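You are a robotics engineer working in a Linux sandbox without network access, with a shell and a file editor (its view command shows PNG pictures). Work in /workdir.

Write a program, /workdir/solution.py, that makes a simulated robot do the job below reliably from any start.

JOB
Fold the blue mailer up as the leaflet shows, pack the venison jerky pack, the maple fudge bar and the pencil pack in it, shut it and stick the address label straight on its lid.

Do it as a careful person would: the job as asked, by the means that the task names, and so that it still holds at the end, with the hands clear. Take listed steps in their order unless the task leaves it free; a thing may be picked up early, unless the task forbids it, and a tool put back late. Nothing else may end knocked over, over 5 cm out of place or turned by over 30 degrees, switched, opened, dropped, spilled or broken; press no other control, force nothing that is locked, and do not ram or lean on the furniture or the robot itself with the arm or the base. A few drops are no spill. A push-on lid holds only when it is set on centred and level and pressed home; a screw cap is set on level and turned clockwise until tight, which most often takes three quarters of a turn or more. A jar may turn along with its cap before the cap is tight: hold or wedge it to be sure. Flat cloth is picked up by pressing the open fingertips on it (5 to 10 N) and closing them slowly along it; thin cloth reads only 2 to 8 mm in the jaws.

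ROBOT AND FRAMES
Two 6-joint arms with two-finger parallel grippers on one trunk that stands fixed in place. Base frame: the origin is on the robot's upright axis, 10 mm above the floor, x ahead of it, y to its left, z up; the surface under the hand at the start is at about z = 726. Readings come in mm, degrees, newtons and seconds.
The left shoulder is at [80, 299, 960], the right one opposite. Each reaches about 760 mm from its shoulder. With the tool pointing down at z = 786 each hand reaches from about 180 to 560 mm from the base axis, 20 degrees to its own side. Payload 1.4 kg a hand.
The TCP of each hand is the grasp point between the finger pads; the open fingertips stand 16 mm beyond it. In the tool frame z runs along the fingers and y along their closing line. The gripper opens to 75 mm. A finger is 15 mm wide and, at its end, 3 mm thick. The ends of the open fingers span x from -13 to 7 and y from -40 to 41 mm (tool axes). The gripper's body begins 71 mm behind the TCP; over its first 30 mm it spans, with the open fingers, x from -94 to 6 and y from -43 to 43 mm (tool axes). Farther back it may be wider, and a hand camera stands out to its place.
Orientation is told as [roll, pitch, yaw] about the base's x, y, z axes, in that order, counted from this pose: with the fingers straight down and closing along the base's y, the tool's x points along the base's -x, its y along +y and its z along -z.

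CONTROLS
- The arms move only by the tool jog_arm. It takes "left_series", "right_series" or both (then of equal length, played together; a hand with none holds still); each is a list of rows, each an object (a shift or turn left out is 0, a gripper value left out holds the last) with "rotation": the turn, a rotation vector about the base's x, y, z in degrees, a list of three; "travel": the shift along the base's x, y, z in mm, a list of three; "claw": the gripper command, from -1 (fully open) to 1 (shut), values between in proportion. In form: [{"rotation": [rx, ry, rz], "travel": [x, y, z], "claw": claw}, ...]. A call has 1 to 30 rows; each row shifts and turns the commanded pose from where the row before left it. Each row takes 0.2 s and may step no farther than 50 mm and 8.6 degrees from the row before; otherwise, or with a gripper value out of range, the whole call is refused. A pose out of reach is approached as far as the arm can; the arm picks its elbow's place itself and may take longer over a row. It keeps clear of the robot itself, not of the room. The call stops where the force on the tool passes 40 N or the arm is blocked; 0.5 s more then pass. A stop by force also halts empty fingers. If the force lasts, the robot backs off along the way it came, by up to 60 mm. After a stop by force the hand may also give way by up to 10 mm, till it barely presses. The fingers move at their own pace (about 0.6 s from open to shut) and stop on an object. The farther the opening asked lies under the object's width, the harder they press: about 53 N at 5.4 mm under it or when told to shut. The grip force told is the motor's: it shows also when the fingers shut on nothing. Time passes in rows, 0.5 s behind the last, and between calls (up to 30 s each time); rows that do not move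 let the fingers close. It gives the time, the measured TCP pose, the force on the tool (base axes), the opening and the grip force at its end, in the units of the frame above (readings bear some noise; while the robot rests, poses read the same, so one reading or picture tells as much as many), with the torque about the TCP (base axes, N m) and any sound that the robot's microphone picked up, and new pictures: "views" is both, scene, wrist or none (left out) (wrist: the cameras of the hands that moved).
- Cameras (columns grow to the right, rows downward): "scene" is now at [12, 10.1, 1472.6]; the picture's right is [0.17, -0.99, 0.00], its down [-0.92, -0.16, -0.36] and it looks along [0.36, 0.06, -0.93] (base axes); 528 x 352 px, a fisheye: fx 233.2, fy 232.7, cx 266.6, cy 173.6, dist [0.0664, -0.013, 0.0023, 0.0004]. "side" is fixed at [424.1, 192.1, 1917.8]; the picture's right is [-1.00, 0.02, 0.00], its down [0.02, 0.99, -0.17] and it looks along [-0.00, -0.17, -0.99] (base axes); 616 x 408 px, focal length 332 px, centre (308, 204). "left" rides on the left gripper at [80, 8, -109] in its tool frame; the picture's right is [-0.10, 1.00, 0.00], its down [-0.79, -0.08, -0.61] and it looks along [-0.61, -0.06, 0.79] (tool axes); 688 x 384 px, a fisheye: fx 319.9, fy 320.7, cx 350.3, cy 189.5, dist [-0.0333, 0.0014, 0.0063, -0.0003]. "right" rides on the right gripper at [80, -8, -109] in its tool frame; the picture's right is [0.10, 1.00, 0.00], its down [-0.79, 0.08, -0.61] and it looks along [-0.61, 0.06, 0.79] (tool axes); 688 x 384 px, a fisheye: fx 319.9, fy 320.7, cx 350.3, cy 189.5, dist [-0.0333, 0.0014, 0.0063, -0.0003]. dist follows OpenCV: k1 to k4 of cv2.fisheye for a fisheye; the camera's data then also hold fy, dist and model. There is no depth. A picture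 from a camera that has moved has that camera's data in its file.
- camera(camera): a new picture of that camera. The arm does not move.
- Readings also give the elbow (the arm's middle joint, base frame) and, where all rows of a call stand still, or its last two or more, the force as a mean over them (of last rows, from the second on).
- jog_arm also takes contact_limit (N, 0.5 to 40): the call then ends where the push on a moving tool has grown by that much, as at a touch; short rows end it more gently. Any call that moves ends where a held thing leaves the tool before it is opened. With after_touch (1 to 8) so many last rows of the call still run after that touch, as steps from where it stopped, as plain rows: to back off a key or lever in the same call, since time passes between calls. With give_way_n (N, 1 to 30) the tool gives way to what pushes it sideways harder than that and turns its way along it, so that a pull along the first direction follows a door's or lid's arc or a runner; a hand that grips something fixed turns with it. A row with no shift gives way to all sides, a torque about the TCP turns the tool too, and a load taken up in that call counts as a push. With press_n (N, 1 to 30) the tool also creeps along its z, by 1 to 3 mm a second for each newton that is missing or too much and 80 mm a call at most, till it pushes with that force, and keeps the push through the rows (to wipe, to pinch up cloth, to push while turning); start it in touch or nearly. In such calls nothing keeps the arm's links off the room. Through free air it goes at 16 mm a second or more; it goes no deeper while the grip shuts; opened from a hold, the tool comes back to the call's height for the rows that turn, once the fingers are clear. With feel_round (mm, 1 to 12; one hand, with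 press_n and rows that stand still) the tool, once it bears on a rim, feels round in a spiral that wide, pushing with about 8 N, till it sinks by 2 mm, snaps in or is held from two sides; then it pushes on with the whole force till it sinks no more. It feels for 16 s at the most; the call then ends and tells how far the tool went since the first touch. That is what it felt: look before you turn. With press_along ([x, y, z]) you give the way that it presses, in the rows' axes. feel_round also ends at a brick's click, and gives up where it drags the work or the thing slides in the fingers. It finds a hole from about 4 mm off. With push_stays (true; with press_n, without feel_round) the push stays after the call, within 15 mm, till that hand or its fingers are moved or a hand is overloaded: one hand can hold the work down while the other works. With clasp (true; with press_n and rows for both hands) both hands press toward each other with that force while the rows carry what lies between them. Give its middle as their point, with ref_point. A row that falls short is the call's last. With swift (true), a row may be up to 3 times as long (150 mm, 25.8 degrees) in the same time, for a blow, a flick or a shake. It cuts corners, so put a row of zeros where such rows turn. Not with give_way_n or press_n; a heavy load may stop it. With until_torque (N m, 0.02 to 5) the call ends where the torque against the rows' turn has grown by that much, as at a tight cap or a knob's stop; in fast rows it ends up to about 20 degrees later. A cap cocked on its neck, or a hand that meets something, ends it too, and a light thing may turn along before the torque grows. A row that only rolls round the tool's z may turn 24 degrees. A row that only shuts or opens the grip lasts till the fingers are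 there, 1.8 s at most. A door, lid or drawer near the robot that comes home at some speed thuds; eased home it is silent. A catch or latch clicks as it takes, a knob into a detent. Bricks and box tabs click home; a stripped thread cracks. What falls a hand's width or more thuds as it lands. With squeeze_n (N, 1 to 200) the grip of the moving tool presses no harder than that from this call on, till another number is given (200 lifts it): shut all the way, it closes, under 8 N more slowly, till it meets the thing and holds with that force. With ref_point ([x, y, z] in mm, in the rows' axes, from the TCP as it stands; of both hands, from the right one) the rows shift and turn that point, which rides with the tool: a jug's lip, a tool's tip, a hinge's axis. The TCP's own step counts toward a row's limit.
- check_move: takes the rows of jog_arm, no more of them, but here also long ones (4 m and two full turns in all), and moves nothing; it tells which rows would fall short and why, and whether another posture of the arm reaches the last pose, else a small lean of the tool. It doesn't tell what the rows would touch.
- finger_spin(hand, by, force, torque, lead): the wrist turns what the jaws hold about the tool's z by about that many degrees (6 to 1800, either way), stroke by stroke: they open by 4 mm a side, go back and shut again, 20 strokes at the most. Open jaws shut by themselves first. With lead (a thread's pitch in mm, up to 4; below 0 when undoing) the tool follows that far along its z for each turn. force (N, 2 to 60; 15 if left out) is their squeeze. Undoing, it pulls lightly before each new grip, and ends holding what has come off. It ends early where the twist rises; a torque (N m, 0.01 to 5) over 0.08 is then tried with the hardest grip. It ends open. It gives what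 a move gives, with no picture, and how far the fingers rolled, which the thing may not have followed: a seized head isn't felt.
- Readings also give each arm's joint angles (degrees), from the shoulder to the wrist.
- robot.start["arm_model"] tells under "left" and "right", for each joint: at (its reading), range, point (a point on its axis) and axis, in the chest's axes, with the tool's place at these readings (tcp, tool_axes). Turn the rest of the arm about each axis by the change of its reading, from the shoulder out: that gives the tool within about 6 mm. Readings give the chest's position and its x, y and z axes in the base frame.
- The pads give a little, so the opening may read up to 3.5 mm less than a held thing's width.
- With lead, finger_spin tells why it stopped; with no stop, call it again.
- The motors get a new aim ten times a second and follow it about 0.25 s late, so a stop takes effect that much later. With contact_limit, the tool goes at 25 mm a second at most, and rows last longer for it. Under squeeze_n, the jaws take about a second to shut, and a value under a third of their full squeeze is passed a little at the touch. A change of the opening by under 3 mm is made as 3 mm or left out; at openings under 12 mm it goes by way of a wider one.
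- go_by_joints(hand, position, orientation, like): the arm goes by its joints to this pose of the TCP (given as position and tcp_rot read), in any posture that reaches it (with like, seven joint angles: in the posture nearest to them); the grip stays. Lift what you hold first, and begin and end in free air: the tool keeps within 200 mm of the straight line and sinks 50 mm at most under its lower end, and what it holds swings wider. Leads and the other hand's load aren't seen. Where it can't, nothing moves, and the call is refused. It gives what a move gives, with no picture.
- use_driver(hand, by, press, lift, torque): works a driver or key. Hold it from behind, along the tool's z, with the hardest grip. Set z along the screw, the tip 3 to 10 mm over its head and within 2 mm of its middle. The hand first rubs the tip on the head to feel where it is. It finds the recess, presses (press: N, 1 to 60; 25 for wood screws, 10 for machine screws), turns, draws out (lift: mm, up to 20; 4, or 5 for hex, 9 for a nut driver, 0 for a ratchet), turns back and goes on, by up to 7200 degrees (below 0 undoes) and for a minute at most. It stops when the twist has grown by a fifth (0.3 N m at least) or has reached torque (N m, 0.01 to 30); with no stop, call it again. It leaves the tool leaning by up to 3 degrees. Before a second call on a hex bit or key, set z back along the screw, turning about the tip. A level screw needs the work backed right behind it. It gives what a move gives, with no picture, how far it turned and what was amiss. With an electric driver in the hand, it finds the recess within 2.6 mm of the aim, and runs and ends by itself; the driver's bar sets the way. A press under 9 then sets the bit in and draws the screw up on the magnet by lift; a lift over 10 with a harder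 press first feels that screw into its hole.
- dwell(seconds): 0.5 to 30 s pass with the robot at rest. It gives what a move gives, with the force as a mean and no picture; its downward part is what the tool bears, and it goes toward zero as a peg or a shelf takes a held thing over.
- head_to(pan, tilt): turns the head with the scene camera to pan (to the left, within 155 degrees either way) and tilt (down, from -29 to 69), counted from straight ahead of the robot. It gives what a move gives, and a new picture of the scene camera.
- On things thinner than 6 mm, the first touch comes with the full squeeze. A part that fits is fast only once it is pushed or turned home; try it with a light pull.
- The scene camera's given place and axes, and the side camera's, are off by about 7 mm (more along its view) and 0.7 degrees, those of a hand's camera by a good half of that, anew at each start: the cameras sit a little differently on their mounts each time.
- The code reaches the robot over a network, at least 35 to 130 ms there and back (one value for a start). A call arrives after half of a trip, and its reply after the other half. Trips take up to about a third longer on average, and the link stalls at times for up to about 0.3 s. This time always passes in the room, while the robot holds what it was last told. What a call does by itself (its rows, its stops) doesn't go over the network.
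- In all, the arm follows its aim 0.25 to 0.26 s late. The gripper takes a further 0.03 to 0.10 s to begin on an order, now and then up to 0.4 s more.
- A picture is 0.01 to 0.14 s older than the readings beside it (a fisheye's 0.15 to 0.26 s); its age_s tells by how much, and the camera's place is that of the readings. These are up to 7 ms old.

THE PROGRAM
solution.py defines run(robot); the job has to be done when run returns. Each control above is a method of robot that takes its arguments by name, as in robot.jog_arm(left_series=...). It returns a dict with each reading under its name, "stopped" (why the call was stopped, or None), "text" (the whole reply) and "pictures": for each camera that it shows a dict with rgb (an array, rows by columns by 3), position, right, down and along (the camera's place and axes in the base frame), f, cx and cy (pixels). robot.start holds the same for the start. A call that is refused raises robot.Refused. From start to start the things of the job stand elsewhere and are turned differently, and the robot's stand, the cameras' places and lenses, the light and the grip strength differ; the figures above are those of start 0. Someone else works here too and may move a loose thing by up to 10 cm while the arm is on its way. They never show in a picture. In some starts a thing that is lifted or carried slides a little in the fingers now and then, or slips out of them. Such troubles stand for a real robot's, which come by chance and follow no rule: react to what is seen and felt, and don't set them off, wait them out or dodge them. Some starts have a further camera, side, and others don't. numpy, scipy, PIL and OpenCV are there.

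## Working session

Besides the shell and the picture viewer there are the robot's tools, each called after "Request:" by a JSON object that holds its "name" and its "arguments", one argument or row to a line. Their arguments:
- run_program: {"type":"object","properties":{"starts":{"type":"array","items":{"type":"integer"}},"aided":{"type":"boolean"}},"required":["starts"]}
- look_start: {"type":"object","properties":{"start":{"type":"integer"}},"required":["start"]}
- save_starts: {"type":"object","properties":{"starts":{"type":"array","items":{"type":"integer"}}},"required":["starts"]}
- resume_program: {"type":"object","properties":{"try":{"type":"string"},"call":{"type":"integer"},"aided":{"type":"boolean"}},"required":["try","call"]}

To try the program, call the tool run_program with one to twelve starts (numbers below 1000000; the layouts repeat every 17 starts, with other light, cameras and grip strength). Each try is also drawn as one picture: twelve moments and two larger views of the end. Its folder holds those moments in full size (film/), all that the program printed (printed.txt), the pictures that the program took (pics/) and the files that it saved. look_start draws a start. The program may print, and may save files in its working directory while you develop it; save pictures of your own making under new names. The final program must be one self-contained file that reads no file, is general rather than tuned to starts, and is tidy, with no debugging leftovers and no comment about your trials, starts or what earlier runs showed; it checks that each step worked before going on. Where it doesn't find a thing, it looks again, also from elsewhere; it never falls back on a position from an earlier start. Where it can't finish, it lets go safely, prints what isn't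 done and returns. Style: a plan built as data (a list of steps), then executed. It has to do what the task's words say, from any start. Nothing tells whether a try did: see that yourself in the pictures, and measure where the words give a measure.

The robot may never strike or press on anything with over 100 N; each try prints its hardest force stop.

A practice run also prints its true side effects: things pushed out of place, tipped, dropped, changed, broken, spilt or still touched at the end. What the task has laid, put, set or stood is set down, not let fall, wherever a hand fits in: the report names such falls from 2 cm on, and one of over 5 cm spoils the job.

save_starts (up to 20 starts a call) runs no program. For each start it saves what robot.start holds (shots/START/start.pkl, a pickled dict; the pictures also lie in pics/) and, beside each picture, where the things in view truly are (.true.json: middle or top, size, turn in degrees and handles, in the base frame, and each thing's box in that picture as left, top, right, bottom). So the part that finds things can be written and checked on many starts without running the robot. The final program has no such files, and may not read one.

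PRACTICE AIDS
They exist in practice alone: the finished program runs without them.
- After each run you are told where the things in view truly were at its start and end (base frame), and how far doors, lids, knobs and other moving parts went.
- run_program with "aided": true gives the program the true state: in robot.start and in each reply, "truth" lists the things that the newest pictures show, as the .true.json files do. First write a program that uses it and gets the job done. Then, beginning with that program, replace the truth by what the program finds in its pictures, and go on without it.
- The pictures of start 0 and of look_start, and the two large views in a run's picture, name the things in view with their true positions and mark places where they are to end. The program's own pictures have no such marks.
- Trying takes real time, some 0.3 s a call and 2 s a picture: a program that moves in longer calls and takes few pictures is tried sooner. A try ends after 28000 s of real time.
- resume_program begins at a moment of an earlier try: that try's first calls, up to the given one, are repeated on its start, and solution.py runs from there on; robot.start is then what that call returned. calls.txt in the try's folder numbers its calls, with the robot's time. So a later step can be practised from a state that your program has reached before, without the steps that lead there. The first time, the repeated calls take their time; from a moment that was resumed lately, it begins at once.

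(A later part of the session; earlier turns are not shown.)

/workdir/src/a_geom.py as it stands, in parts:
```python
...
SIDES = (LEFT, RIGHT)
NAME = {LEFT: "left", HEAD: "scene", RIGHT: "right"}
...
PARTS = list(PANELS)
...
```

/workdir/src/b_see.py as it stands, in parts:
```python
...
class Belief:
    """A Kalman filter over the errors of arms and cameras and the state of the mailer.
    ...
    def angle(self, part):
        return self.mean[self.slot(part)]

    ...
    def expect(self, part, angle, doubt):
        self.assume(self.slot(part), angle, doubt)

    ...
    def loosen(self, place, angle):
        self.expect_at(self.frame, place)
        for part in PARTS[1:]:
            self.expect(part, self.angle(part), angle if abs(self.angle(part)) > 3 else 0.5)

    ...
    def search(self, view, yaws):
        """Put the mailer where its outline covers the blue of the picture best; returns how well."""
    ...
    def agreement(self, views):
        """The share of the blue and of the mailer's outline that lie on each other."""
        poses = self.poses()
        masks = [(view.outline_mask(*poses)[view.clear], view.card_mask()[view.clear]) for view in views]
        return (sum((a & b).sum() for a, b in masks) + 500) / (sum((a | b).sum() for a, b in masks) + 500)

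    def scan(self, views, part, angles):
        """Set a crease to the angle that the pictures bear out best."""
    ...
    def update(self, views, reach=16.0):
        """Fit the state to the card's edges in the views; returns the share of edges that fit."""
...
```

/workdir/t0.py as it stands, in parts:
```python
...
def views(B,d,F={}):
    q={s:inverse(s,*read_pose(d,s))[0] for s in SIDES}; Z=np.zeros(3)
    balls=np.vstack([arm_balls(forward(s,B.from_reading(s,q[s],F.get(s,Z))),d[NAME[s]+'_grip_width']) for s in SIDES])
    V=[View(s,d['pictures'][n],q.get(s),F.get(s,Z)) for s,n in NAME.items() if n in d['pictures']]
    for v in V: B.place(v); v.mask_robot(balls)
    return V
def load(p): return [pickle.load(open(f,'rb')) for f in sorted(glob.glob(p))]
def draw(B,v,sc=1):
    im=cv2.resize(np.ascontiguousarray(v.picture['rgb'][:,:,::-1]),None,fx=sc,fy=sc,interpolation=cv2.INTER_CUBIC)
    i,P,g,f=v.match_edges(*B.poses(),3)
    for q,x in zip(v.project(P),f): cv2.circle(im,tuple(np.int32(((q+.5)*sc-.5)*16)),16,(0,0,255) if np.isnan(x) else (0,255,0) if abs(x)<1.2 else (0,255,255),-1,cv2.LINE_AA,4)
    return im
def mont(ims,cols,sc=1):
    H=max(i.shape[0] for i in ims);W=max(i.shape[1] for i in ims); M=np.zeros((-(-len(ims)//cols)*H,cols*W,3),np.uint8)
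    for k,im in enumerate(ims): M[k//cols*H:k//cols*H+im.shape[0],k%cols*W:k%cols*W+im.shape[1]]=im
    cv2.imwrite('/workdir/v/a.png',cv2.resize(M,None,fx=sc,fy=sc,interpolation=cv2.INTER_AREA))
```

```bash
cd /workdir; cat >> t0.py <<'E'
TN={'front':'front wall','back':'back wall','lid':'lid','tuck':'tuck flap','front ear':'front ear','back ear':'back ear','wing':'lid wing','outer':'outer wall','ridge':'wall top','inner':'inner wall'}
def tname(p): return 'blue mailer '+(TN[p] if isinstance(p,str) else NAME[p[1]]+' '+TN[p[0]])
def bel(st):
    B=Belief(None); B.mounts,B.mean,B.cov=pickle.load(open(f'/workdir/v/b{st}.pkl','rb')); return B
E
cat > t6.py <<'E'
from t0 import *
np.set_printoptions(precision=1,suppress=True,linewidth=200)
ims=[]
ear={(e,s):90 for e in('front ear','back ear') for s in SIDES}; W=lambda s:{(e,s):90 for e in('outer','ridge','inner')}; A={**ear,'front':90,'back':90}; wg={('wing',s):90 for s in SIDES}
for f,ang,sc in (('042*/s076',{**A,**W(-1)},['back','lid',('front ear',1),('back ear',1),('inner',-1)]),('044*/s088',{**A,**W(-1),**W(1)},['lid',('wing',1),('inner',1)]),('052*/s105',{**A,**W(-1),**W(1),**wg,'lid':60,'tuck':90},['lid','tuck']),('052*/s110',{**A,**W(-1),**W(1),**wg,'lid':80,'tuck':70},['lid','tuck'])):
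    d=load(f'runs/{f}*')[0]; T={t['name']:t for t in d['truth']}; B=bel(11)
    for p,a in ang.items(): B.expect(p,a,3)
    V=views(B,d); t=time.time(); a0=B.agreement(V); B.search(V[1],np.arange(-40,41,8)); B.loosen(10,3); f1=B.update(V,24); a1=B.agreement(V)
    for p in sc: B.scan(V,p,np.arange(-20,141,4))
    B.loosen(5,3); f2=B.update(V,8)
    print(f,'agree %.2f %.2f %.2f fit %.2f %.2f t%.1f'%(a0,a1,B.agreement(V),f1,f2,time.time()-t),B.mean[84:88],T.get('blue mailer',{}).get('centre'),T.get('blue mailer',{}).get('yaw'))
    print('   ',' '.join('%s %.0f/%s'%(''.join(w[0] for w in tname(p).split()[2:]),B.angle(p),round(T[tname(p)]['now']) if tname(p) in T else '?') for p in PARTS[1:]))
    ims+=[draw(B,V[0]),draw(B,V[2])]
mont(ims,2,.9)
E
python3 t6.py
```

```text
042*/s076 agree 0.82 0.95 0.95 fit 0.94 0.94 t5.1 [370.8 -18.1 723.7 -89.7] [373.0, -17.0, 727.0] -90.0
    fw 88/? bw 91/? l -1/? tf -0/? lfe 90/90 lbe 90/90 llw 1/0 low 90/90 lwt 90/81 liw 88/99 rfe 84/? rbe 84/? rlw 0/0 row 0/0 rwt 0/0 riw 0/0
044*/s088 agree 0.74 0.94 0.94 fit 0.86 0.87 t3.3 [372.4 -20.  723.7 -90.1] [375.0, -20.0, 727.0] -90.0
    fw 89/? bw 90/? l -1/? tf -0/? lfe 90/? lbe 90/? llw 0/0 low 90/90 lwt 90/81 liw 90/98 rfe 90/90 rbe 90/90 rlw 0/0 row 90/90 rwt 91/95 riw 57/85
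052*/s105 agree 0.07 0.79 0.79 fit 0.80 0.70 t2.2 [448.1 -25.1 723.7 -87.4] [447.0, -25.0, 727.0] -87.0
    fw 90/91 bw 94/88 l 48/54 tf 76/123 lfe 90/90 lbe 90/? llw 90/89 low 92/90 lwt 90/91 liw 90/89 rfe 90/90 rbe 90/? rlw 86/88 row 91/? rwt 90/? riw 90/?
052*/s110 agree 0.06 0.76 0.77 fit 0.92 0.96 t2.2 [459.1 -18.5 723.7 -82.3] None None
    fw 89/89 bw 92/? l 92/91 tf 88/88 lfe 90/? lbe 90/? llw 90/89 low 90/90 lwt 90/91 liw 90/89 rfe 90/? rbe 90/? rlw 90/89 row 90/90 rwt 90/95 riw 90/85
```

View /workdir/v/a.png

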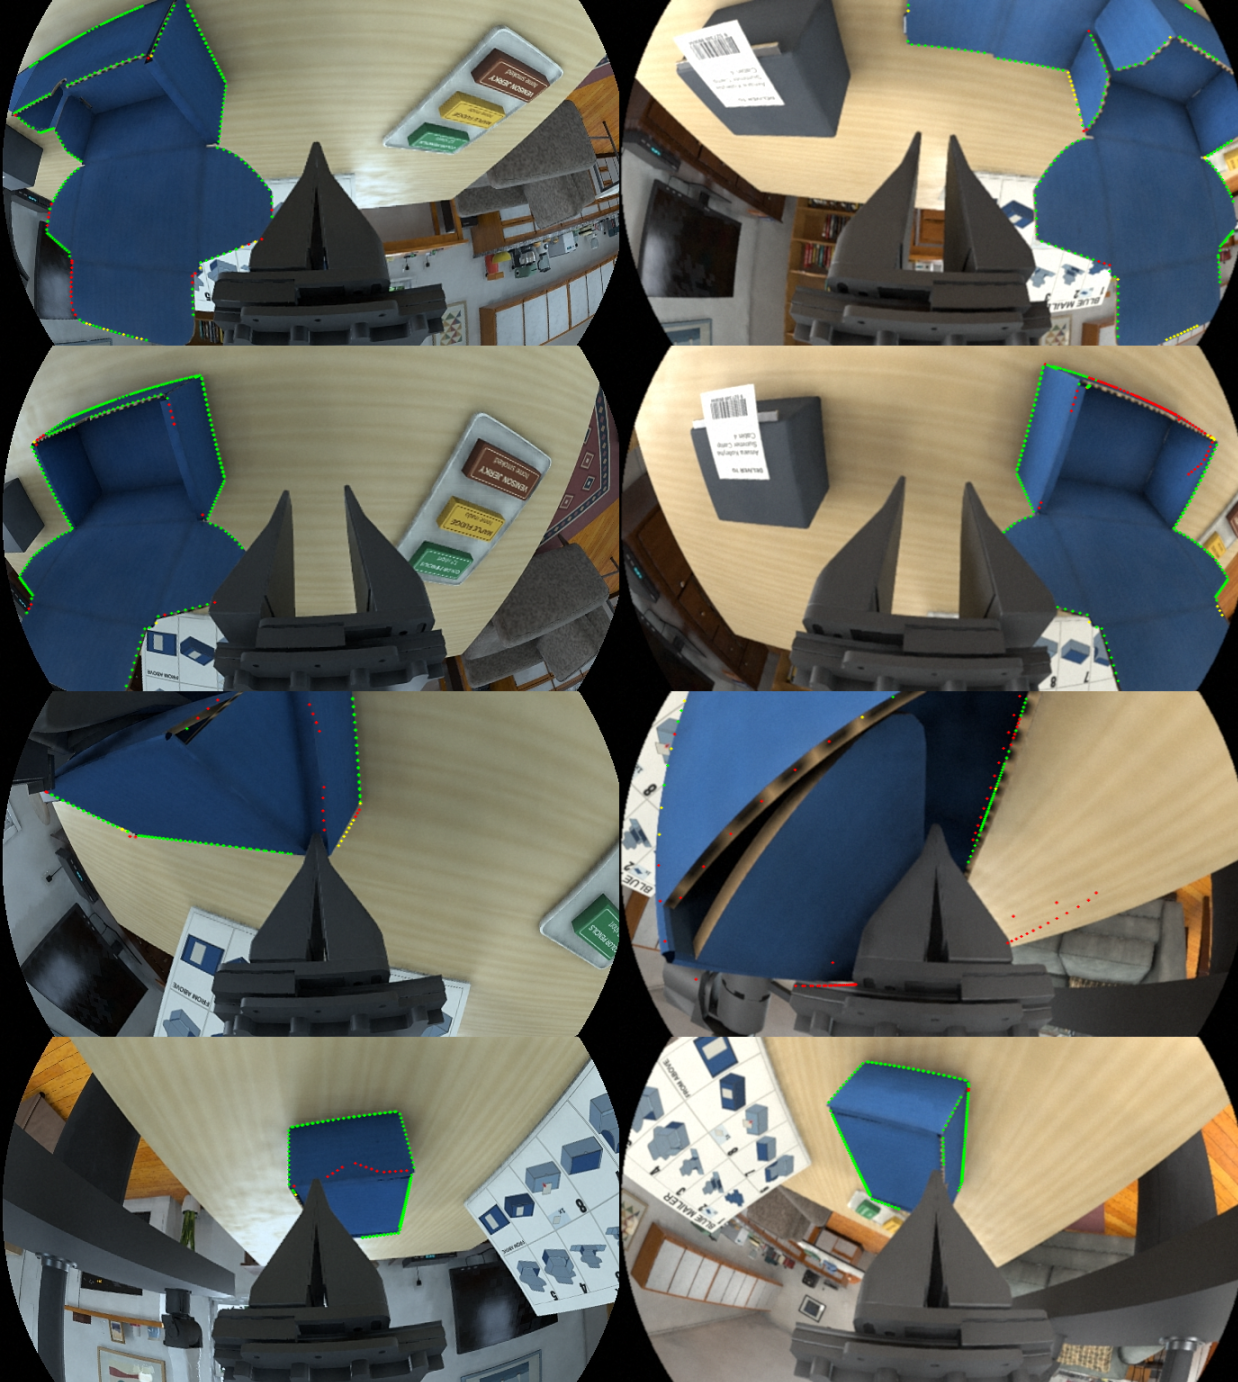

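```bash
cd /workdir && ls && cat mk.sh && wc -l src/* && cat src/a_geom.py
```

```text
__pycache__
cal.pkl
dry.py
exp
fake.py
fit0.py
fit1.py
fit2.py
fit3.py
fitc.py
fitc0.py
fitk.py
hand.py
kin.py
lay.py
mk.sh
mont.py
pics
reach.py
res.sh
runs
shots
show.py
solution.py
src
start0
t0.py
t1.py
t2.py
t3.py
t4.py
t5.py
t6.py
tq.py
v
vis0.py
zoom.py
#!/bin/bash
cat "$@" > /workdir/solution.py; python3 -m py_compile /workdir/solution.py
  287 src/a_geom.py
  310 src/b_see.py
  225 src/c_move.py
  822 total
"""Fold the blue mailer, pack it, shut it and stick the address label on its lid.

Lengths are in mm, angles in degrees, forces in N.  Work on the mailer is written
in its own frame: u to the right, v toward the lid, z up from the table.
"""
import itertools
import re
from collections import namedtuple
from functools import lru_cache, partial

import cv2
import numpy as np
from scipy.ndimage import map_coordinates
from scipy.optimize import minimize
from scipy.spatial import cKDTree
from scipy.spatial.distance import cdist
from scipy.spatial.transform import Rotation

LEFT, HEAD, RIGHT = -1, 0, 1
SIDES = (LEFT, RIGHT)
NAME = {LEFT: "left", HEAD: "scene", RIGHT: "right"}
RAD = np.pi / 180


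class Trouble(Exception):
    """A step did not have the effect that it should."""


# ---------------------------------------------------------------- geometry

def rot_x(a):
    c, s = np.cos(a * RAD), np.sin(a * RAD)
    return np.array([[1, 0, 0], [0, c, -s], [0, s, c]])


def rot_y(a):
    c, s = np.cos(a * RAD), np.sin(a * RAD)
    return np.array([[c, 0, s], [0, 1, 0], [-s, 0, c]])


def rot_z(a):
    c, s = np.cos(a * RAD), np.sin(a * RAD)
    return np.array([[c, -s, 0], [s, c, 0], [0, 0, 1]])


def from_rotvec(vector):
    return cv2.Rodrigues(np.asarray(vector, float) * RAD)[0]


def to_rotvec(matrix):
    return Rotation.from_matrix(matrix).as_rotvec(degrees=True)


def norm(vectors):
    return np.linalg.norm(vectors, axis=-1)


def unit(vectors):
    return vectors / (norm(vectors)[..., None] + 1e-9)


def wrap(angle, period=360):
    return (angle + period / 2) % period - period / 2


def lattice(low, high, pitch):
    """Points that fill a box, its faces included."""
    return np.array(list(itertools.product(
        *[np.linspace(a, b, int(np.ceil((b - a) / pitch)) + 1) for a, b in zip(low, high)])))


def turns(axes, points):
    """Twists (6 x n) of turning by one degree about each axis through its point."""
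    axes = np.atleast_2d(axes)
    return RAD * np.hstack([axes, np.cross(points, axes)]).T


def shifts(axes):
    """Twists (6 x n) of shifting by one mm along each axis."""
    return np.hstack([np.zeros_like(axes), axes]).T


class Frame:
    """An upright frame: its origin in the base frame and its turn about z."""

    def __init__(self, origin, yaw):
        self.origin, self.yaw, self.axes = np.array(origin, float), yaw, rot_z(yaw)

    def to_base(self, points):
        return self.origin + np.asarray(points, float) @ self.axes.T

    def to_local(self, points):
        return (points - self.origin) @ self.axes


# ---------------------------------------------------------------- the arms

TOOL_DOWN = np.diag([-1.0, 1, -1])
TIP = np.array([0, 0, 16.0])
WRIST = np.array([-44, 0, -166.3])
JOINT_RANGE = np.array([[-148, 173], [-88, 118], [20, 175], [-88, 88], [2, 178], [-118, 118]])
MID_POSTURE = np.array([0, 20, 100, 60, 90, 0.0])
SERVO_LAG = np.array([0.08, 0.18, 0.2, 0.28, 0.32, 0.3])
SERVO_STIFFNESS = np.array([380, 380, 380, 21, 20, 18.0])  # N m / rad
LINK_MASS = np.array([1.4, 1.0, 0.47, 0.4, 0.7])
PLATE = np.array([[-200, -420, 840], [165, 420, 895]])  # corners of the plate that bears the arms
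Posture = namedtuple("Posture", "tcp rot points axes")


def shoulder(side):
    return np.array([60.0, -300 * side, 960])


def forward(side, q):
    trunk = rot_z(side * q[0])
    upper = trunk @ rot_y(q[1])
    fore = upper @ rot_y(q[2] - 90)
    wrist = fore @ rot_y(q[3] - 90)
    hand = wrist @ rot_x(side * (90 - q[4]))
    rot = hand @ rot_z(-side * q[5]) @ TOOL_DOWN
    points = np.cumsum([shoulder(side), 20 * trunk[:, 0], 264 * upper[:, 2],
                        fore @ [245, 0, 60], -74 * wrist[:, 2], np.zeros(3)], axis=0)
    axes = np.array([side * trunk[:, 2], *[trunk[:, 1]] * 3, -side * wrist[:, 0], -side * hand[:, 2]])
    return Posture(points[5] - rot @ WRIST, rot, points, axes)


def inverse(side, tcp, rot):
    """Joint angles for a tool pose, and how many degrees they stay inside their ranges."""
    wrist = tcp + rot @ WRIST - shoulder(side)
    azimuth = np.arctan2(wrist[1], wrist[0]) / RAD
    m = rot_z(-azimuth) @ rot @ TOOL_DOWN
    pitch = np.arctan2(m[0, 2], m[2, 2])
    out = np.hypot(wrist[0], wrist[1]) - 20 + 74 * np.sin(pitch)
    up = wrist[2] + 74 * np.cos(pitch)
    upper, fore = 264, np.hypot(245, 60)
    cosine = (out ** 2 + up ** 2 - upper ** 2 - fore ** 2) / (2 * upper * fore)
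    bend = np.arccos(np.clip(cosine, -1, 1))
    lift = np.arctan2(out, up) - np.arctan2(fore * np.sin(bend), upper + fore * np.cos(bend))
    elbow = bend + np.arctan2(60, 245)
    q = np.array([side * azimuth, lift / RAD, elbow / RAD, (pitch - lift - elbow) / RAD + 180,
                  90 + side * np.arcsin(np.clip(m[1, 2], -1, 1)) / RAD,
                  -side * np.arctan2(m[1, 0], m[1, 1]) / RAD])
    margin = min((q - JOINT_RANGE[:, 0]).min(), (JOINT_RANGE[:, 1] - q).min())
    return q, margin - 100 * max(0, cosine - 1)


def jacobian(posture):
    """Shift and turn of the tool per degree of each joint."""
    return np.vstack([RAD * np.cross(posture.axes, posture.tcp - posture.points).T, posture.axes.T])


def push_torques(posture, point, force):
    return np.cross(posture.axes, point - posture.points) @ force / 1000


def joint_loads(posture, force):
    """Torques on the joints from the arm's weight and from pushing with the fingertips."""
    p = posture.points
    centres = np.vstack([(p[1:4] + p[2:5]) / 2, p[5] + np.outer([35, 85], posture.rot[:, 2])])
    loads = -push_torques(posture, posture.tcp, force)
    for j in range(1, 6):
        lever = LINK_MASS[j - 1:] @ (centres[j - 1:] - p[j])
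        loads[j] += 9.81e-3 * (lever[0] * posture.axes[j, 1] - lever[1] * posture.axes[j, 0])
    return loads


@lru_cache(None)
def hand_balls(opening):
    """Balls (x, y, z, radius) in the tool frame that together cover the hand."""
    balls = [(82, 0, -125, 24), (45, 0, -125, 14), (20, 0, -125, 14), (-44, 0, -135, 44), (-44, 0, -175, 50)]
    for y in SIDES:
        for rise in (5, 18, 32, 47, 62, 77):
            half = np.interp(rise, [0, 16, 41, 86], [1, 2, 5.5, 12.5])
            balls += [(x, y * (opening / 2 + half), 16 - rise, 7 + half / 2)
                      for x in np.linspace(-1, -rise, 1 + rise // 15)]
        balls += [(x, y * reach, -90, 20) for x in (-12, -44, -76) for reach in (15, max(28, opening / 2 + 8))]
    return np.array(balls)


def arm_balls(posture, opening):
    balls = hand_balls(round(opening)).copy()
    balls[:, :3] = posture.tcp + balls[:, :3] @ posture.rot.T
    p = posture.points
    links = np.vstack([np.linspace(p[j], p[j + 1], 7) for j in (1, 2, 3)])
    return np.vstack([balls, np.c_[links, np.full(len(links), 52)]])


def hold_rot(turn=0.0, front=0.0, right=0.0):
    """Tool axes in a work frame: the camera looks from the front at no turn, and
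    the wrist leans to the front and to the right by the given angles."""
    return rot_x(front) @ rot_y(right) @ rot_z(turn + 90) @ TOOL_DOWN


# ---------------------------------------------------------------- the mailer

CARD = 2.4
Panel = namedtuple("Panel", "parent pivot axis outline cut")


def mailer_panels():
    """The blank's panels.  An outline runs anticlockwise; 'c' marks its cut edges."""
    def across(*half):
        return [*half, *[(-u, v) for u, v in reversed(half)]]

    middle = {
        "base": (None, (0, 0), (0, 0), across((98.2, -59), (98.2, 59)), "...."),
        "front": ("base", (0, -59), (-1, 0), across((96, -131.5), (96, -59)), "...c"),
        "back": ("base", (0, 59), (1, 0), across((96, 59), (96, 132)), "...."),
        "lid": ("back", (0, 132), (1, 0), across((88, 132), (88, 246.5)), "...."),
        "tuck": ("lid", (0, 246.5), (1, 0), across((82.3, 246.5), (82.3, 291), (77.5, 305), (63, 311.7)), "ccccccc."),
    }
    paired = {
        "front ear": ("front", 95, [(95, -129.4), (124, -128.3), (150, -114), (150, -60.4), (95, -60.4)], "cccc."),
        "back ear": ("back", 95, [(95, 60.4), (150, 60.4), (150, 114), (124, 128.3), (95, 129.4)], "cccc."),
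        "wing": ("lid", 87, [(87, 134), (97, 136), (110, 141.5), (122, 149.5), (138, 166), (151, 184),
                             (151, 218), (87, 239.7)], "ccccccc."),
        "outer": ("base", 98.2, [(98.2, -60.4), (171.2, -60.4), (171.2, 60.4), (98.2, 60.4)], "c.c."),
        "ridge": ("outer", 171.2, [(171.2, -60.4), (178, -56), (178, 56), (171.2, 60.4)], "c.c."),
        "inner": ("ridge", 178, [(178, -56), (248.3, -53.5), (248.3, 53.5), (178, 56)], "ccc."),
    }
    panels = {name: Panel(parent, np.array([*pivot, 0.0]), np.array([*axis, 0.0]), np.array(outline), cut)
              for name, (parent, pivot, axis, outline, cut) in middle.items()}
    for side, (name, (parent, u, outline, cut)) in itertools.product(SIDES, paired.items()):
        if side == LEFT:
            outline, cut = [(-a, b) for a, b in reversed(outline)], cut[-2::-1] + cut[-1]
        panels[name, side] = Panel((parent, side) if parent in paired else parent, np.array([side * u, 0.0, 0]),
                                   np.array([0.0, -side, 0]), np.array(outline), cut)
    return panels


PANELS = mailer_panels()
PARTS = list(PANELS)


def edge_samples():
    """Points along all panel edges: panel number, place, outward normal, whether cut."""
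    rows = []
    for number, (name, panel) in enumerate(PANELS.items()):
        for a, b, kind in zip(panel.outline, np.roll(panel.outline, -1, axis=0), panel.cut):
            length, (du, dv) = norm(b - a), unit(b - a)
            for s in np.linspace(3.5, length - 3.5, int(length / 5.5)) if length > 10 else ():
                u, v = a + s * np.array([du, dv])
                notch = name == "front" and abs(u) < 13
                tab = abs(u) > 247 and 19 < abs(v) < 45
                if not (notch or tab):
                    rows.append((number, u, v, 0, dv, -du, 0, kind == "c"))
    rows = np.array(rows)
    return rows[:, 0].astype(int), rows[:, 1:4], rows[:, 4:7], rows[:, 7] > 0


EDGE_PANEL, EDGE_POINT, EDGE_NORMAL, EDGE_CUT = edge_samples()


def panel_poses(frame, angles):
    """For each panel the turn and shift that take the flat blank's points to the base frame."""
    rots, offsets = [frame.axes], [frame.origin + [0, 0, CARD / 2]]
    for name, angle in zip(PARTS[1:], angles):
        panel = PANELS[name]
        parent = PARTS.index(panel.parent)
        fold = from_rotvec(panel.axis * angle)
        rots.append(rots[parent] @ fold)
        offsets.append(offsets[parent] + rots[parent] @ (panel.pivot - fold @ panel.pivot))
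    return np.array(rots), np.array(offsets)


def card_points(rots, offsets):
    """Points spread over all panels."""
    points = []
    for panel, rot, offset in zip(PANELS.values(), rots, offsets):
        low, high = panel.outline.min(0), panel.outline.max(0)
        points.append(offset + lattice(low, high, 14) @ rot[:, :2].T)
    return np.vstack(points)


def card_depth(eye, rays, rots, offsets):
    """How far each ray goes till it meets a panel; infinite where it meets none."""
    depth = np.full(len(rays), np.inf)
    for panel, rot, offset in zip(PANELS.values(), rots, offsets):
        start, way = (eye - offset) @ rot, rays @ rot
        along = -start[2] / (way[:, 2] + 1e-12)
        hit = start[:2] + along[:, None] * way[:, :2]
        sides = np.roll(panel.outline, -1, axis=0) - panel.outline
        outward = sides[:, ::-1] * [1, -1]
        inside = (hit @ outward.T <= (panel.outline * outward).sum(1)).all(1) & (along > 0)
        depth = np.where(inside, np.minimum(depth, along), depth)
    return depth
```

```bash
cd /workdir && cat src/b_see.py
```

```text
# ---------------------------------------------------------------- pictures

class View:
    """One picture, with the camera's place as far as it is known."""

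    def __init__(self, side, picture, reading=None, push=None):
        self.side, self.picture, self.reading, self.push = side, picture, reading, push
        self.rgb = cv2.GaussianBlur(picture["rgb"].astype(np.float32), (0, 0), 0.6)
        red, blue = self.rgb[..., 0], self.rgb[..., 2]
        self.contrast = blue - red
        self.blueness = self.contrast / (blue + red + 20)
        self.focal = np.array([picture["f"], picture.get("fy", picture["f"])])
        self.centre = np.array([picture["cx"], picture["cy"]])
        self.lens = np.r_[picture["dist"][::-1], 1]
        self.wobble = np.zeros(6)
        self.eye, self.axes = given_pose(picture)

    def project(self, points):
        local = (points - self.eye) @ self.axes
        radius = norm(local[..., :2]) + 1e-9
        angle = np.minimum(np.arctan2(radius, local[..., 2]), 1.6)
        return self.centre + self.focal * local[..., :2] * (angle * np.polyval(self.lens, angle ** 2) / radius)[..., None]

    def rays(self, pixels):
        flat = (pixels - self.centre) / self.focal
        table = np.linspace(0, 1.6, 200)
        angle = np.interp(norm(flat), table * np.polyval(self.lens, table ** 2), table)[..., None]
        return np.concatenate([unit(flat) * np.sin(angle), np.cos(angle)], axis=-1) @ self.axes.T

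    def on_level(self, pixels, z):
        rays = self.rays(pixels)
        return self.eye + rays * (z - self.eye[2]) / np.minimum(rays[..., 2:], -1e-3)

    def sample(self, image, pixels):
        return map_coordinates(image, [pixels[..., 1], pixels[..., 0]], order=1, mode="nearest")

    def mask_robot(self, balls):
        """Mark the pixels that show the room and not the robot or the rim of the lens."""
        rows, columns = self.contrast.shape
        pixels = np.dstack(np.meshgrid(np.arange(1.5, columns, 4), np.arange(1.5, rows, 4)))
        rays = self.rays(pixels)
        centres = balls[:, :3] - self.eye
        far = norm(centres) > balls[:, 3] + 30
        cones = np.sqrt(1 - (balls[far, 3] / norm(centres[far])) ** 2)
        clear = (rays @ unit(centres[far]).T < cones).all(-1) & (norm(pixels - self.centre) < columns / 2)
        if self.side == HEAD:
            clear &= self.on_level(pixels, PLATE[1, 2] - 20)[..., 0] > PLATE[1, 0]
        self.clear = np.kron(cv2.erode(np.uint8(clear), np.ones((3, 3))), np.ones((4, 4))) > 0

    def shows(self, points):
        pixels = self.project(points)
        framed = ((pixels > 5) & (pixels < np.array(self.clear.shape[::-1]) - 6)).all(-1)
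        return framed & (self.sample(np.uint8(self.clear), pixels) > 0)

    def card_mask(self):
        return self.blueness > 0.17

    def outline_mask(self, rots, offsets):
        mask = np.zeros(self.contrast.shape, np.uint8)
        for panel, rot, offset in zip(PANELS.values(), rots, offsets):
            corners = self.project(offset + panel.outline @ rot[:, :2].T)
            cv2.fillPoly(mask, [np.int32(corners * 16)], 1, shift=4)
        return mask > 0

    def match_edges(self, rots, offsets, reach):
        """Look up to `reach` pixels across each visible card edge for where the blue ends.

        Returns the samples' numbers, their places, the pixels gained per mm of their
        shift, and the pixels to the edge found (NaN where there is none).
        """
        rot = rots[EDGE_PANEL]
        middle = offsets[EDGE_PANEL] + np.einsum("nij,nj->ni", rot, EDGE_POINT)
        outward = np.einsum("nij,nj->ni", rot, EDGE_NORMAL)
        sight = unit(middle - self.eye)
        facing = -(sight * rot[:, :, 2]).sum(1)
        across = unit(np.cross(sight, np.cross(rot[:, :, 2], outward))) * np.sign(facing)[:, None]
        face = rot[:, :, 2] * np.sign(facing)[:, None]
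        points = middle + CARD / 2 * np.where(EDGE_CUT[:, None], face, across)
        pixels = self.project(points)
        slope = np.stack([self.project(points + step) - pixels for step in np.eye(3)], axis=-1)
        along = np.einsum("nij,nj->ni", slope, np.cross(rot[:, :, 2], outward))
        normal = unit(along[:, ::-1] * [1, -1])
        normal *= np.sign(np.einsum("ni,nij,nj->n", normal, slope, across))[:, None]
        gain = np.einsum("ni,nij->nj", normal, slope)
        scale = norm(gain)

        def depth_at(pixels_out):
            return card_depth(self.eye, unit(middle + across * (pixels_out / scale)[:, None] - self.eye), rots, offsets)

        rim = -CARD * scale * (face * across).sum(1) * EDGE_CUT
        free = np.isinf(depth_at(0.5 * scale)) & np.isinf(depth_at(CARD * scale + 2))
        on_card = ~free & (rim > 0.9) & (depth_at(0 * scale) > norm(middle - self.eye) - 4)
        backed = np.isfinite(depth_at(-np.maximum(rim, 0) / 2 - 3))
        index = np.flatnonzero((free | on_card) & backed & self.shows(points))

        steps = np.arange(-reach - 3, reach + 3.1, 0.5)
        line = pixels[index, None] + steps[:, None] * normal[index, None]
        blueness = self.sample(self.blueness, line)
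        fall = -np.gradient(self.sample(self.contrast, line), axis=1)
        before, peak, after = fall[:, 5:-7], fall[:, 6:-6], fall[:, 7:-5]
        inner, outer = blueness[:, 1:-11], np.minimum(blueness[:, 8:-4], blueness[:, 10:-2])
        limit = np.where(free[index, None], 0.3 * inner, inner - 0.12)
        valid = (inner > 0.17) & (outer < limit) & (peak > 1.5) & (peak >= before) & (peak > after)
        places = steps[6:-6] + 0.25 * (before - after) / np.minimum(before - 2 * peak + after, -1e-3)
        places += np.where(free, 0, np.hypot(rim / 2, 0.9) - rim / 2)[index, None]
        best = np.where(valid, abs(places), np.inf).argmin(1)
        found = np.where(valid.any(1), places[np.arange(len(index)), best], np.nan)
        return index, points[index], gain[index], found


def given_pose(picture):
    axes = Rotation.from_matrix(np.array([picture["right"], picture["down"], picture["along"]]).T)
    return np.array(picture["position"], float), axes.as_matrix()


# ---------------------------------------------------------------- what is where

class Belief:
    """A Kalman filter over the errors of arms and cameras and the state of the mailer.

    Each camera has 28 entries: the 21 errors of its arm (see error_terms), the shift
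    and turn of its mount and the bias of its edges.  They are followed by the
    mailer's x, y, z and yaw and by the angles of its creases.
    """
    CAMERA = 28
    POSE = 3 * CAMERA
    CREASES = POSE + 4
    SIZE = CREASES + len(PARTS) - 1
    WOBBLE = np.array([0.8, 0.8, 0.8, 0.18, 0.18, 0.18])

    def __init__(self, mounts):
        self.mounts = mounts
        self.mean = np.r_[np.zeros(self.POSE), 360, 0, 735, -90, np.zeros(len(PARTS) - 1)]
        hand = np.r_[0.4, 0.4, 0.7, 3.5, 1.2, 2.5, 0.01, 0.02, 0.06, 0.15, 0.3, 0.2, 0.01, 0.01, 0.01, 0.08, 0.08, 0.08,
                     4, 4, 3, 3, 3, 6, 0.5, 0.5, 0.5, 0.2]
        head = np.r_[np.ones(21), 6, 6, 12, 0.7, 0.7, 0.7, 0.2]
        spread = np.diag(np.r_[hand, head, hand, 30, 30, 30, 5, np.full(len(PARTS) - 1, 0.05)])
        for side in SIDES:
            first = self.CAMERA * (side + 1)
            self.mean[first + 6:first + 18] = 0, 0.04, 0.11, 0.22, 0.1, 0.1, 0, 0, 0, 0.08, 0.07, 0.05
            spread[first + 18:first + 21, first:first + 6] = -jacobian(forward(side, MID_POSTURE))[:3] * hand[:6]
        self.cov = spread @ spread.T

    @property
    def frame(self):
        return Frame(self.mean[self.POSE:self.POSE + 3], self.mean[self.POSE + 3])

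    @property
    def table(self):
        return self.mean[self.POSE + 2]

    def slot(self, part):
        return self.CREASES + PARTS.index(part) - 1

    def angle(self, part):
        return self.mean[self.slot(part)]

    def poses(self):
        return panel_poses(self.frame, self.mean[self.CREASES:])

    def assume(self, slot, value, doubt):
        self.mean[slot] = value
        self.cov[slot, :] = self.cov[:, slot] = 0
        self.cov[slot, slot] = doubt ** 2

    def expect(self, part, angle, doubt):
        self.assume(self.slot(part), angle, doubt)

    def expect_at(self, frame, doubt=8.0):
        for k, value, scale in ((0, frame.origin[0], 1), (1, frame.origin[1], 1), (3, frame.yaw, 0.4)):
            self.assume(self.POSE + k, value, doubt * scale)

    def loosen(self, place, angle):
        self.expect_at(self.frame, place)
        for part in PARTS[1:]:
            self.expect(part, self.angle(part), angle if abs(self.angle(part)) > 3 else 0.5)

    def fix_errors(self):
        for slot in [*range(self.POSE), self.POSE + 2]:
            self.assume(slot, self.mean[slot], 1e-3)

    def errors(self, side):
        return self.mean[self.CAMERA * (side + 1):][:self.CAMERA]

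    def error_terms(self, side, joints, push):
        """How much each joint is ahead of its reading per unit of each error: per joint
        an offset, a bend under load and a play, and then a shift of the whole hand."""
        arm = forward(side, joints)
        loads = joint_loads(arm, push)
        shift = np.linalg.pinv(jacobian(arm))[:, :3]
        shift /= max(1, abs(shift @ self.errors(side)[18:21]).max() / 8.6)
        return np.hstack([np.eye(6), np.diag(loads), np.diag(np.tanh(loads / 0.05)), shift])

    def to_reading(self, side, joints, push):
        return joints - self.error_terms(side, joints, push) @ self.errors(side)[:21]

    def from_reading(self, side, reading, push):
        joints = reading
        for _ in range(6):
            joints = joints + reading - self.to_reading(side, joints, push)
        return joints

    def place(self, view):
        """Put the view's camera where it is believed to be; returns its twist per entry."""
        own, twists = self.errors(view.side), np.zeros((6, self.CAMERA))
        if view.side == HEAD:
            eye, axes = given_pose(view.picture)
        else:
            joints = self.from_reading(view.side, view.reading, view.push)
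            arm = forward(view.side, joints)
            eye, axes = arm.tcp + arm.rot @ self.mounts[view.side][0], arm.rot @ self.mounts[view.side][1]
            twists[:, :21] = turns(arm.axes, arm.points) @ self.error_terms(view.side, joints, view.push)
        mount = own[21:27] + view.wobble
        view.eye, view.axes = eye + axes @ mount[:3], axes @ from_rotvec(mount[3:])
        twists[:, 21:27] = np.hstack([shifts(axes.T), turns(axes.T, view.eye)])
        return twists

    def search(self, view, yaws):
        """Put the mailer where its outline covers the blue of the picture best; returns how well."""
        score = np.float32(np.where(view.card_mask(), 1, -1) * view.clear)
        score = cv2.copyMakeBorder(score, *[80] * 4, cv2.BORDER_CONSTANT)
        frame = self.frame
        for turns_tried in (yaws, np.arange(-12, 13, 3), np.arange(-3, 4)):
            found = []
            for yaw in frame.yaw + np.array(turns_tried):
                mask = np.uint8(view.outline_mask(*panel_poses(Frame(frame.origin, yaw), self.mean[self.CREASES:])))
                x, y, width, height = cv2.boundingRect(mask)
                match = cv2.matchTemplate(score, np.float32(mask[y:y + height, x:x + width]), cv2.TM_CCORR)
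                _, best, _, corner = cv2.minMaxLoc(match)
                found.append((best / mask.sum(), yaw, np.subtract(corner, (x + 80, y + 80))))
            share, yaw, shift = max(found, key=lambda entry: entry[0])
            frame = Frame(view.on_level(view.project(frame.origin) + shift, self.table), wrap(yaw + 90) - 90)
        self.expect_at(frame, 15)
        return share

    def agreement(self, views):
        """The share of the blue and of the mailer's outline that lie on each other."""
        poses = self.poses()
        masks = [(view.outline_mask(*poses)[view.clear], view.card_mask()[view.clear]) for view in views]
        return (sum((a & b).sum() for a, b in masks) + 500) / (sum((a | b).sum() for a, b in masks) + 500)

    def scan(self, views, part, angles):
        """Set a crease to the angle that the pictures bear out best."""
        expected, scores = self.angle(part), []
        for angle in angles:
            self.mean[self.slot(part)] = angle
            found = np.concatenate([view.match_edges(*self.poses(), 3)[3] for view in views])
            edges = np.nansum(1.3 - (found / 4) ** 2) - 0.3 * len(found)
            scores.append(edges + 1000 * self.agreement(views) - 0.05 * abs(angle - expected))
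        self.expect(part, angles[np.argmax(scores)], 4)

    def panel_twists(self, rots, offsets):
        twists = np.zeros((len(PARTS), 6, self.SIZE - self.POSE))
        twists[0, :, :4] = np.hstack([shifts(np.eye(3)), turns([0, 0, 1.0], offsets[0])])
        for k, panel in enumerate(PANELS.values()):
            if panel.parent:
                twists[k] = twists[PARTS.index(panel.parent)]
                twists[k, :, 3 + k] = turns(rots[k] @ panel.axis, offsets[k] + rots[k] @ panel.pivot)[:, 0]
        return twists

    def update(self, views, reach=16.0):
        """Fit the state to the card's edges in the views; returns the share of edges that fit."""
        prior = np.r_[self.mean, np.zeros(6 * len(views))]
        firmness = np.diag(np.r_[np.zeros(self.SIZE), np.tile(self.WOBBLE ** -2, len(views))])
        firmness[:self.SIZE, :self.SIZE] = np.linalg.inv(self.cov)
        state = np.concatenate([self.mean] + [view.wobble for view in views])
        for pixels in np.r_[reach, np.geomspace(reach, 2.5, int(2.5 * np.log(reach / 2.5)) + 2), 2.5]:
            rots, offsets = self.poses()
            panel_twists = self.panel_twists(rots, offsets)
            normal, pull = firmness.copy(), firmness @ (prior - state)
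            fits = []
            for number, view in enumerate(views):
                camera_twists = self.place(view)
                index, points, gain, found = view.match_edges(
                    rots, offsets, max(2, pixels / 3) if view.side == HEAD else pixels)
                miss = found - self.errors(view.side)[27]
                noise = np.hypot(0.4, 0.5 * norm(gain))
                fits.append(abs(miss) < 2.5 * noise)
                wrench = np.hstack([np.cross(points, gain), gain])
                first = self.CAMERA * (view.side + 1)
                slopes = np.zeros((len(index), len(state)))
                slopes[:, first:first + self.CAMERA] = -wrench @ camera_twists
                slopes[:, first + 27] = 1
                slopes[:, self.POSE:self.SIZE] = np.einsum("ni,nij->nj", wrench, panel_twists[EDGE_PANEL[index]])
                slopes[:, self.SIZE + 6 * number:][:, :6] = slopes[:, first + 21:first + 27]
                spread = np.maximum(noise, pixels / (12 if view.side == HEAD else 4))
                weight = np.nan_to_num(0.3 / (spread ** 2 + miss ** 2 / 2))
                normal += slopes.T @ (slopes * weight[:, None])
                pull += slopes.T @ (weight * np.nan_to_num(miss))
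            state += np.linalg.solve(normal, pull)
            self.mean = state[:self.SIZE].copy()
            for view, wobble in zip(views, state[self.SIZE:].reshape(-1, 6)):
                view.wobble = wobble.copy()
        self.cov = np.linalg.inv(normal)[:self.SIZE, :self.SIZE]
        for view in views:
            self.place(view)
        fits = np.concatenate(fits)
        return fits.sum() / max(len(fits), 30)


def load_terms(side, joints, push):
    loads = joint_loads(forward(side, joints), push)
    return np.hstack([np.eye(6), np.diag(loads), np.diag(np.tanh(loads / 0.05))])


def read_pose(reply, side):
    rot = Rotation.from_euler("xyz", reply[NAME[side] + "_tcp_rot"], degrees=True).as_matrix() @ TOOL_DOWN
    return np.array(reply[NAME[side] + "_position"], float), rot
```

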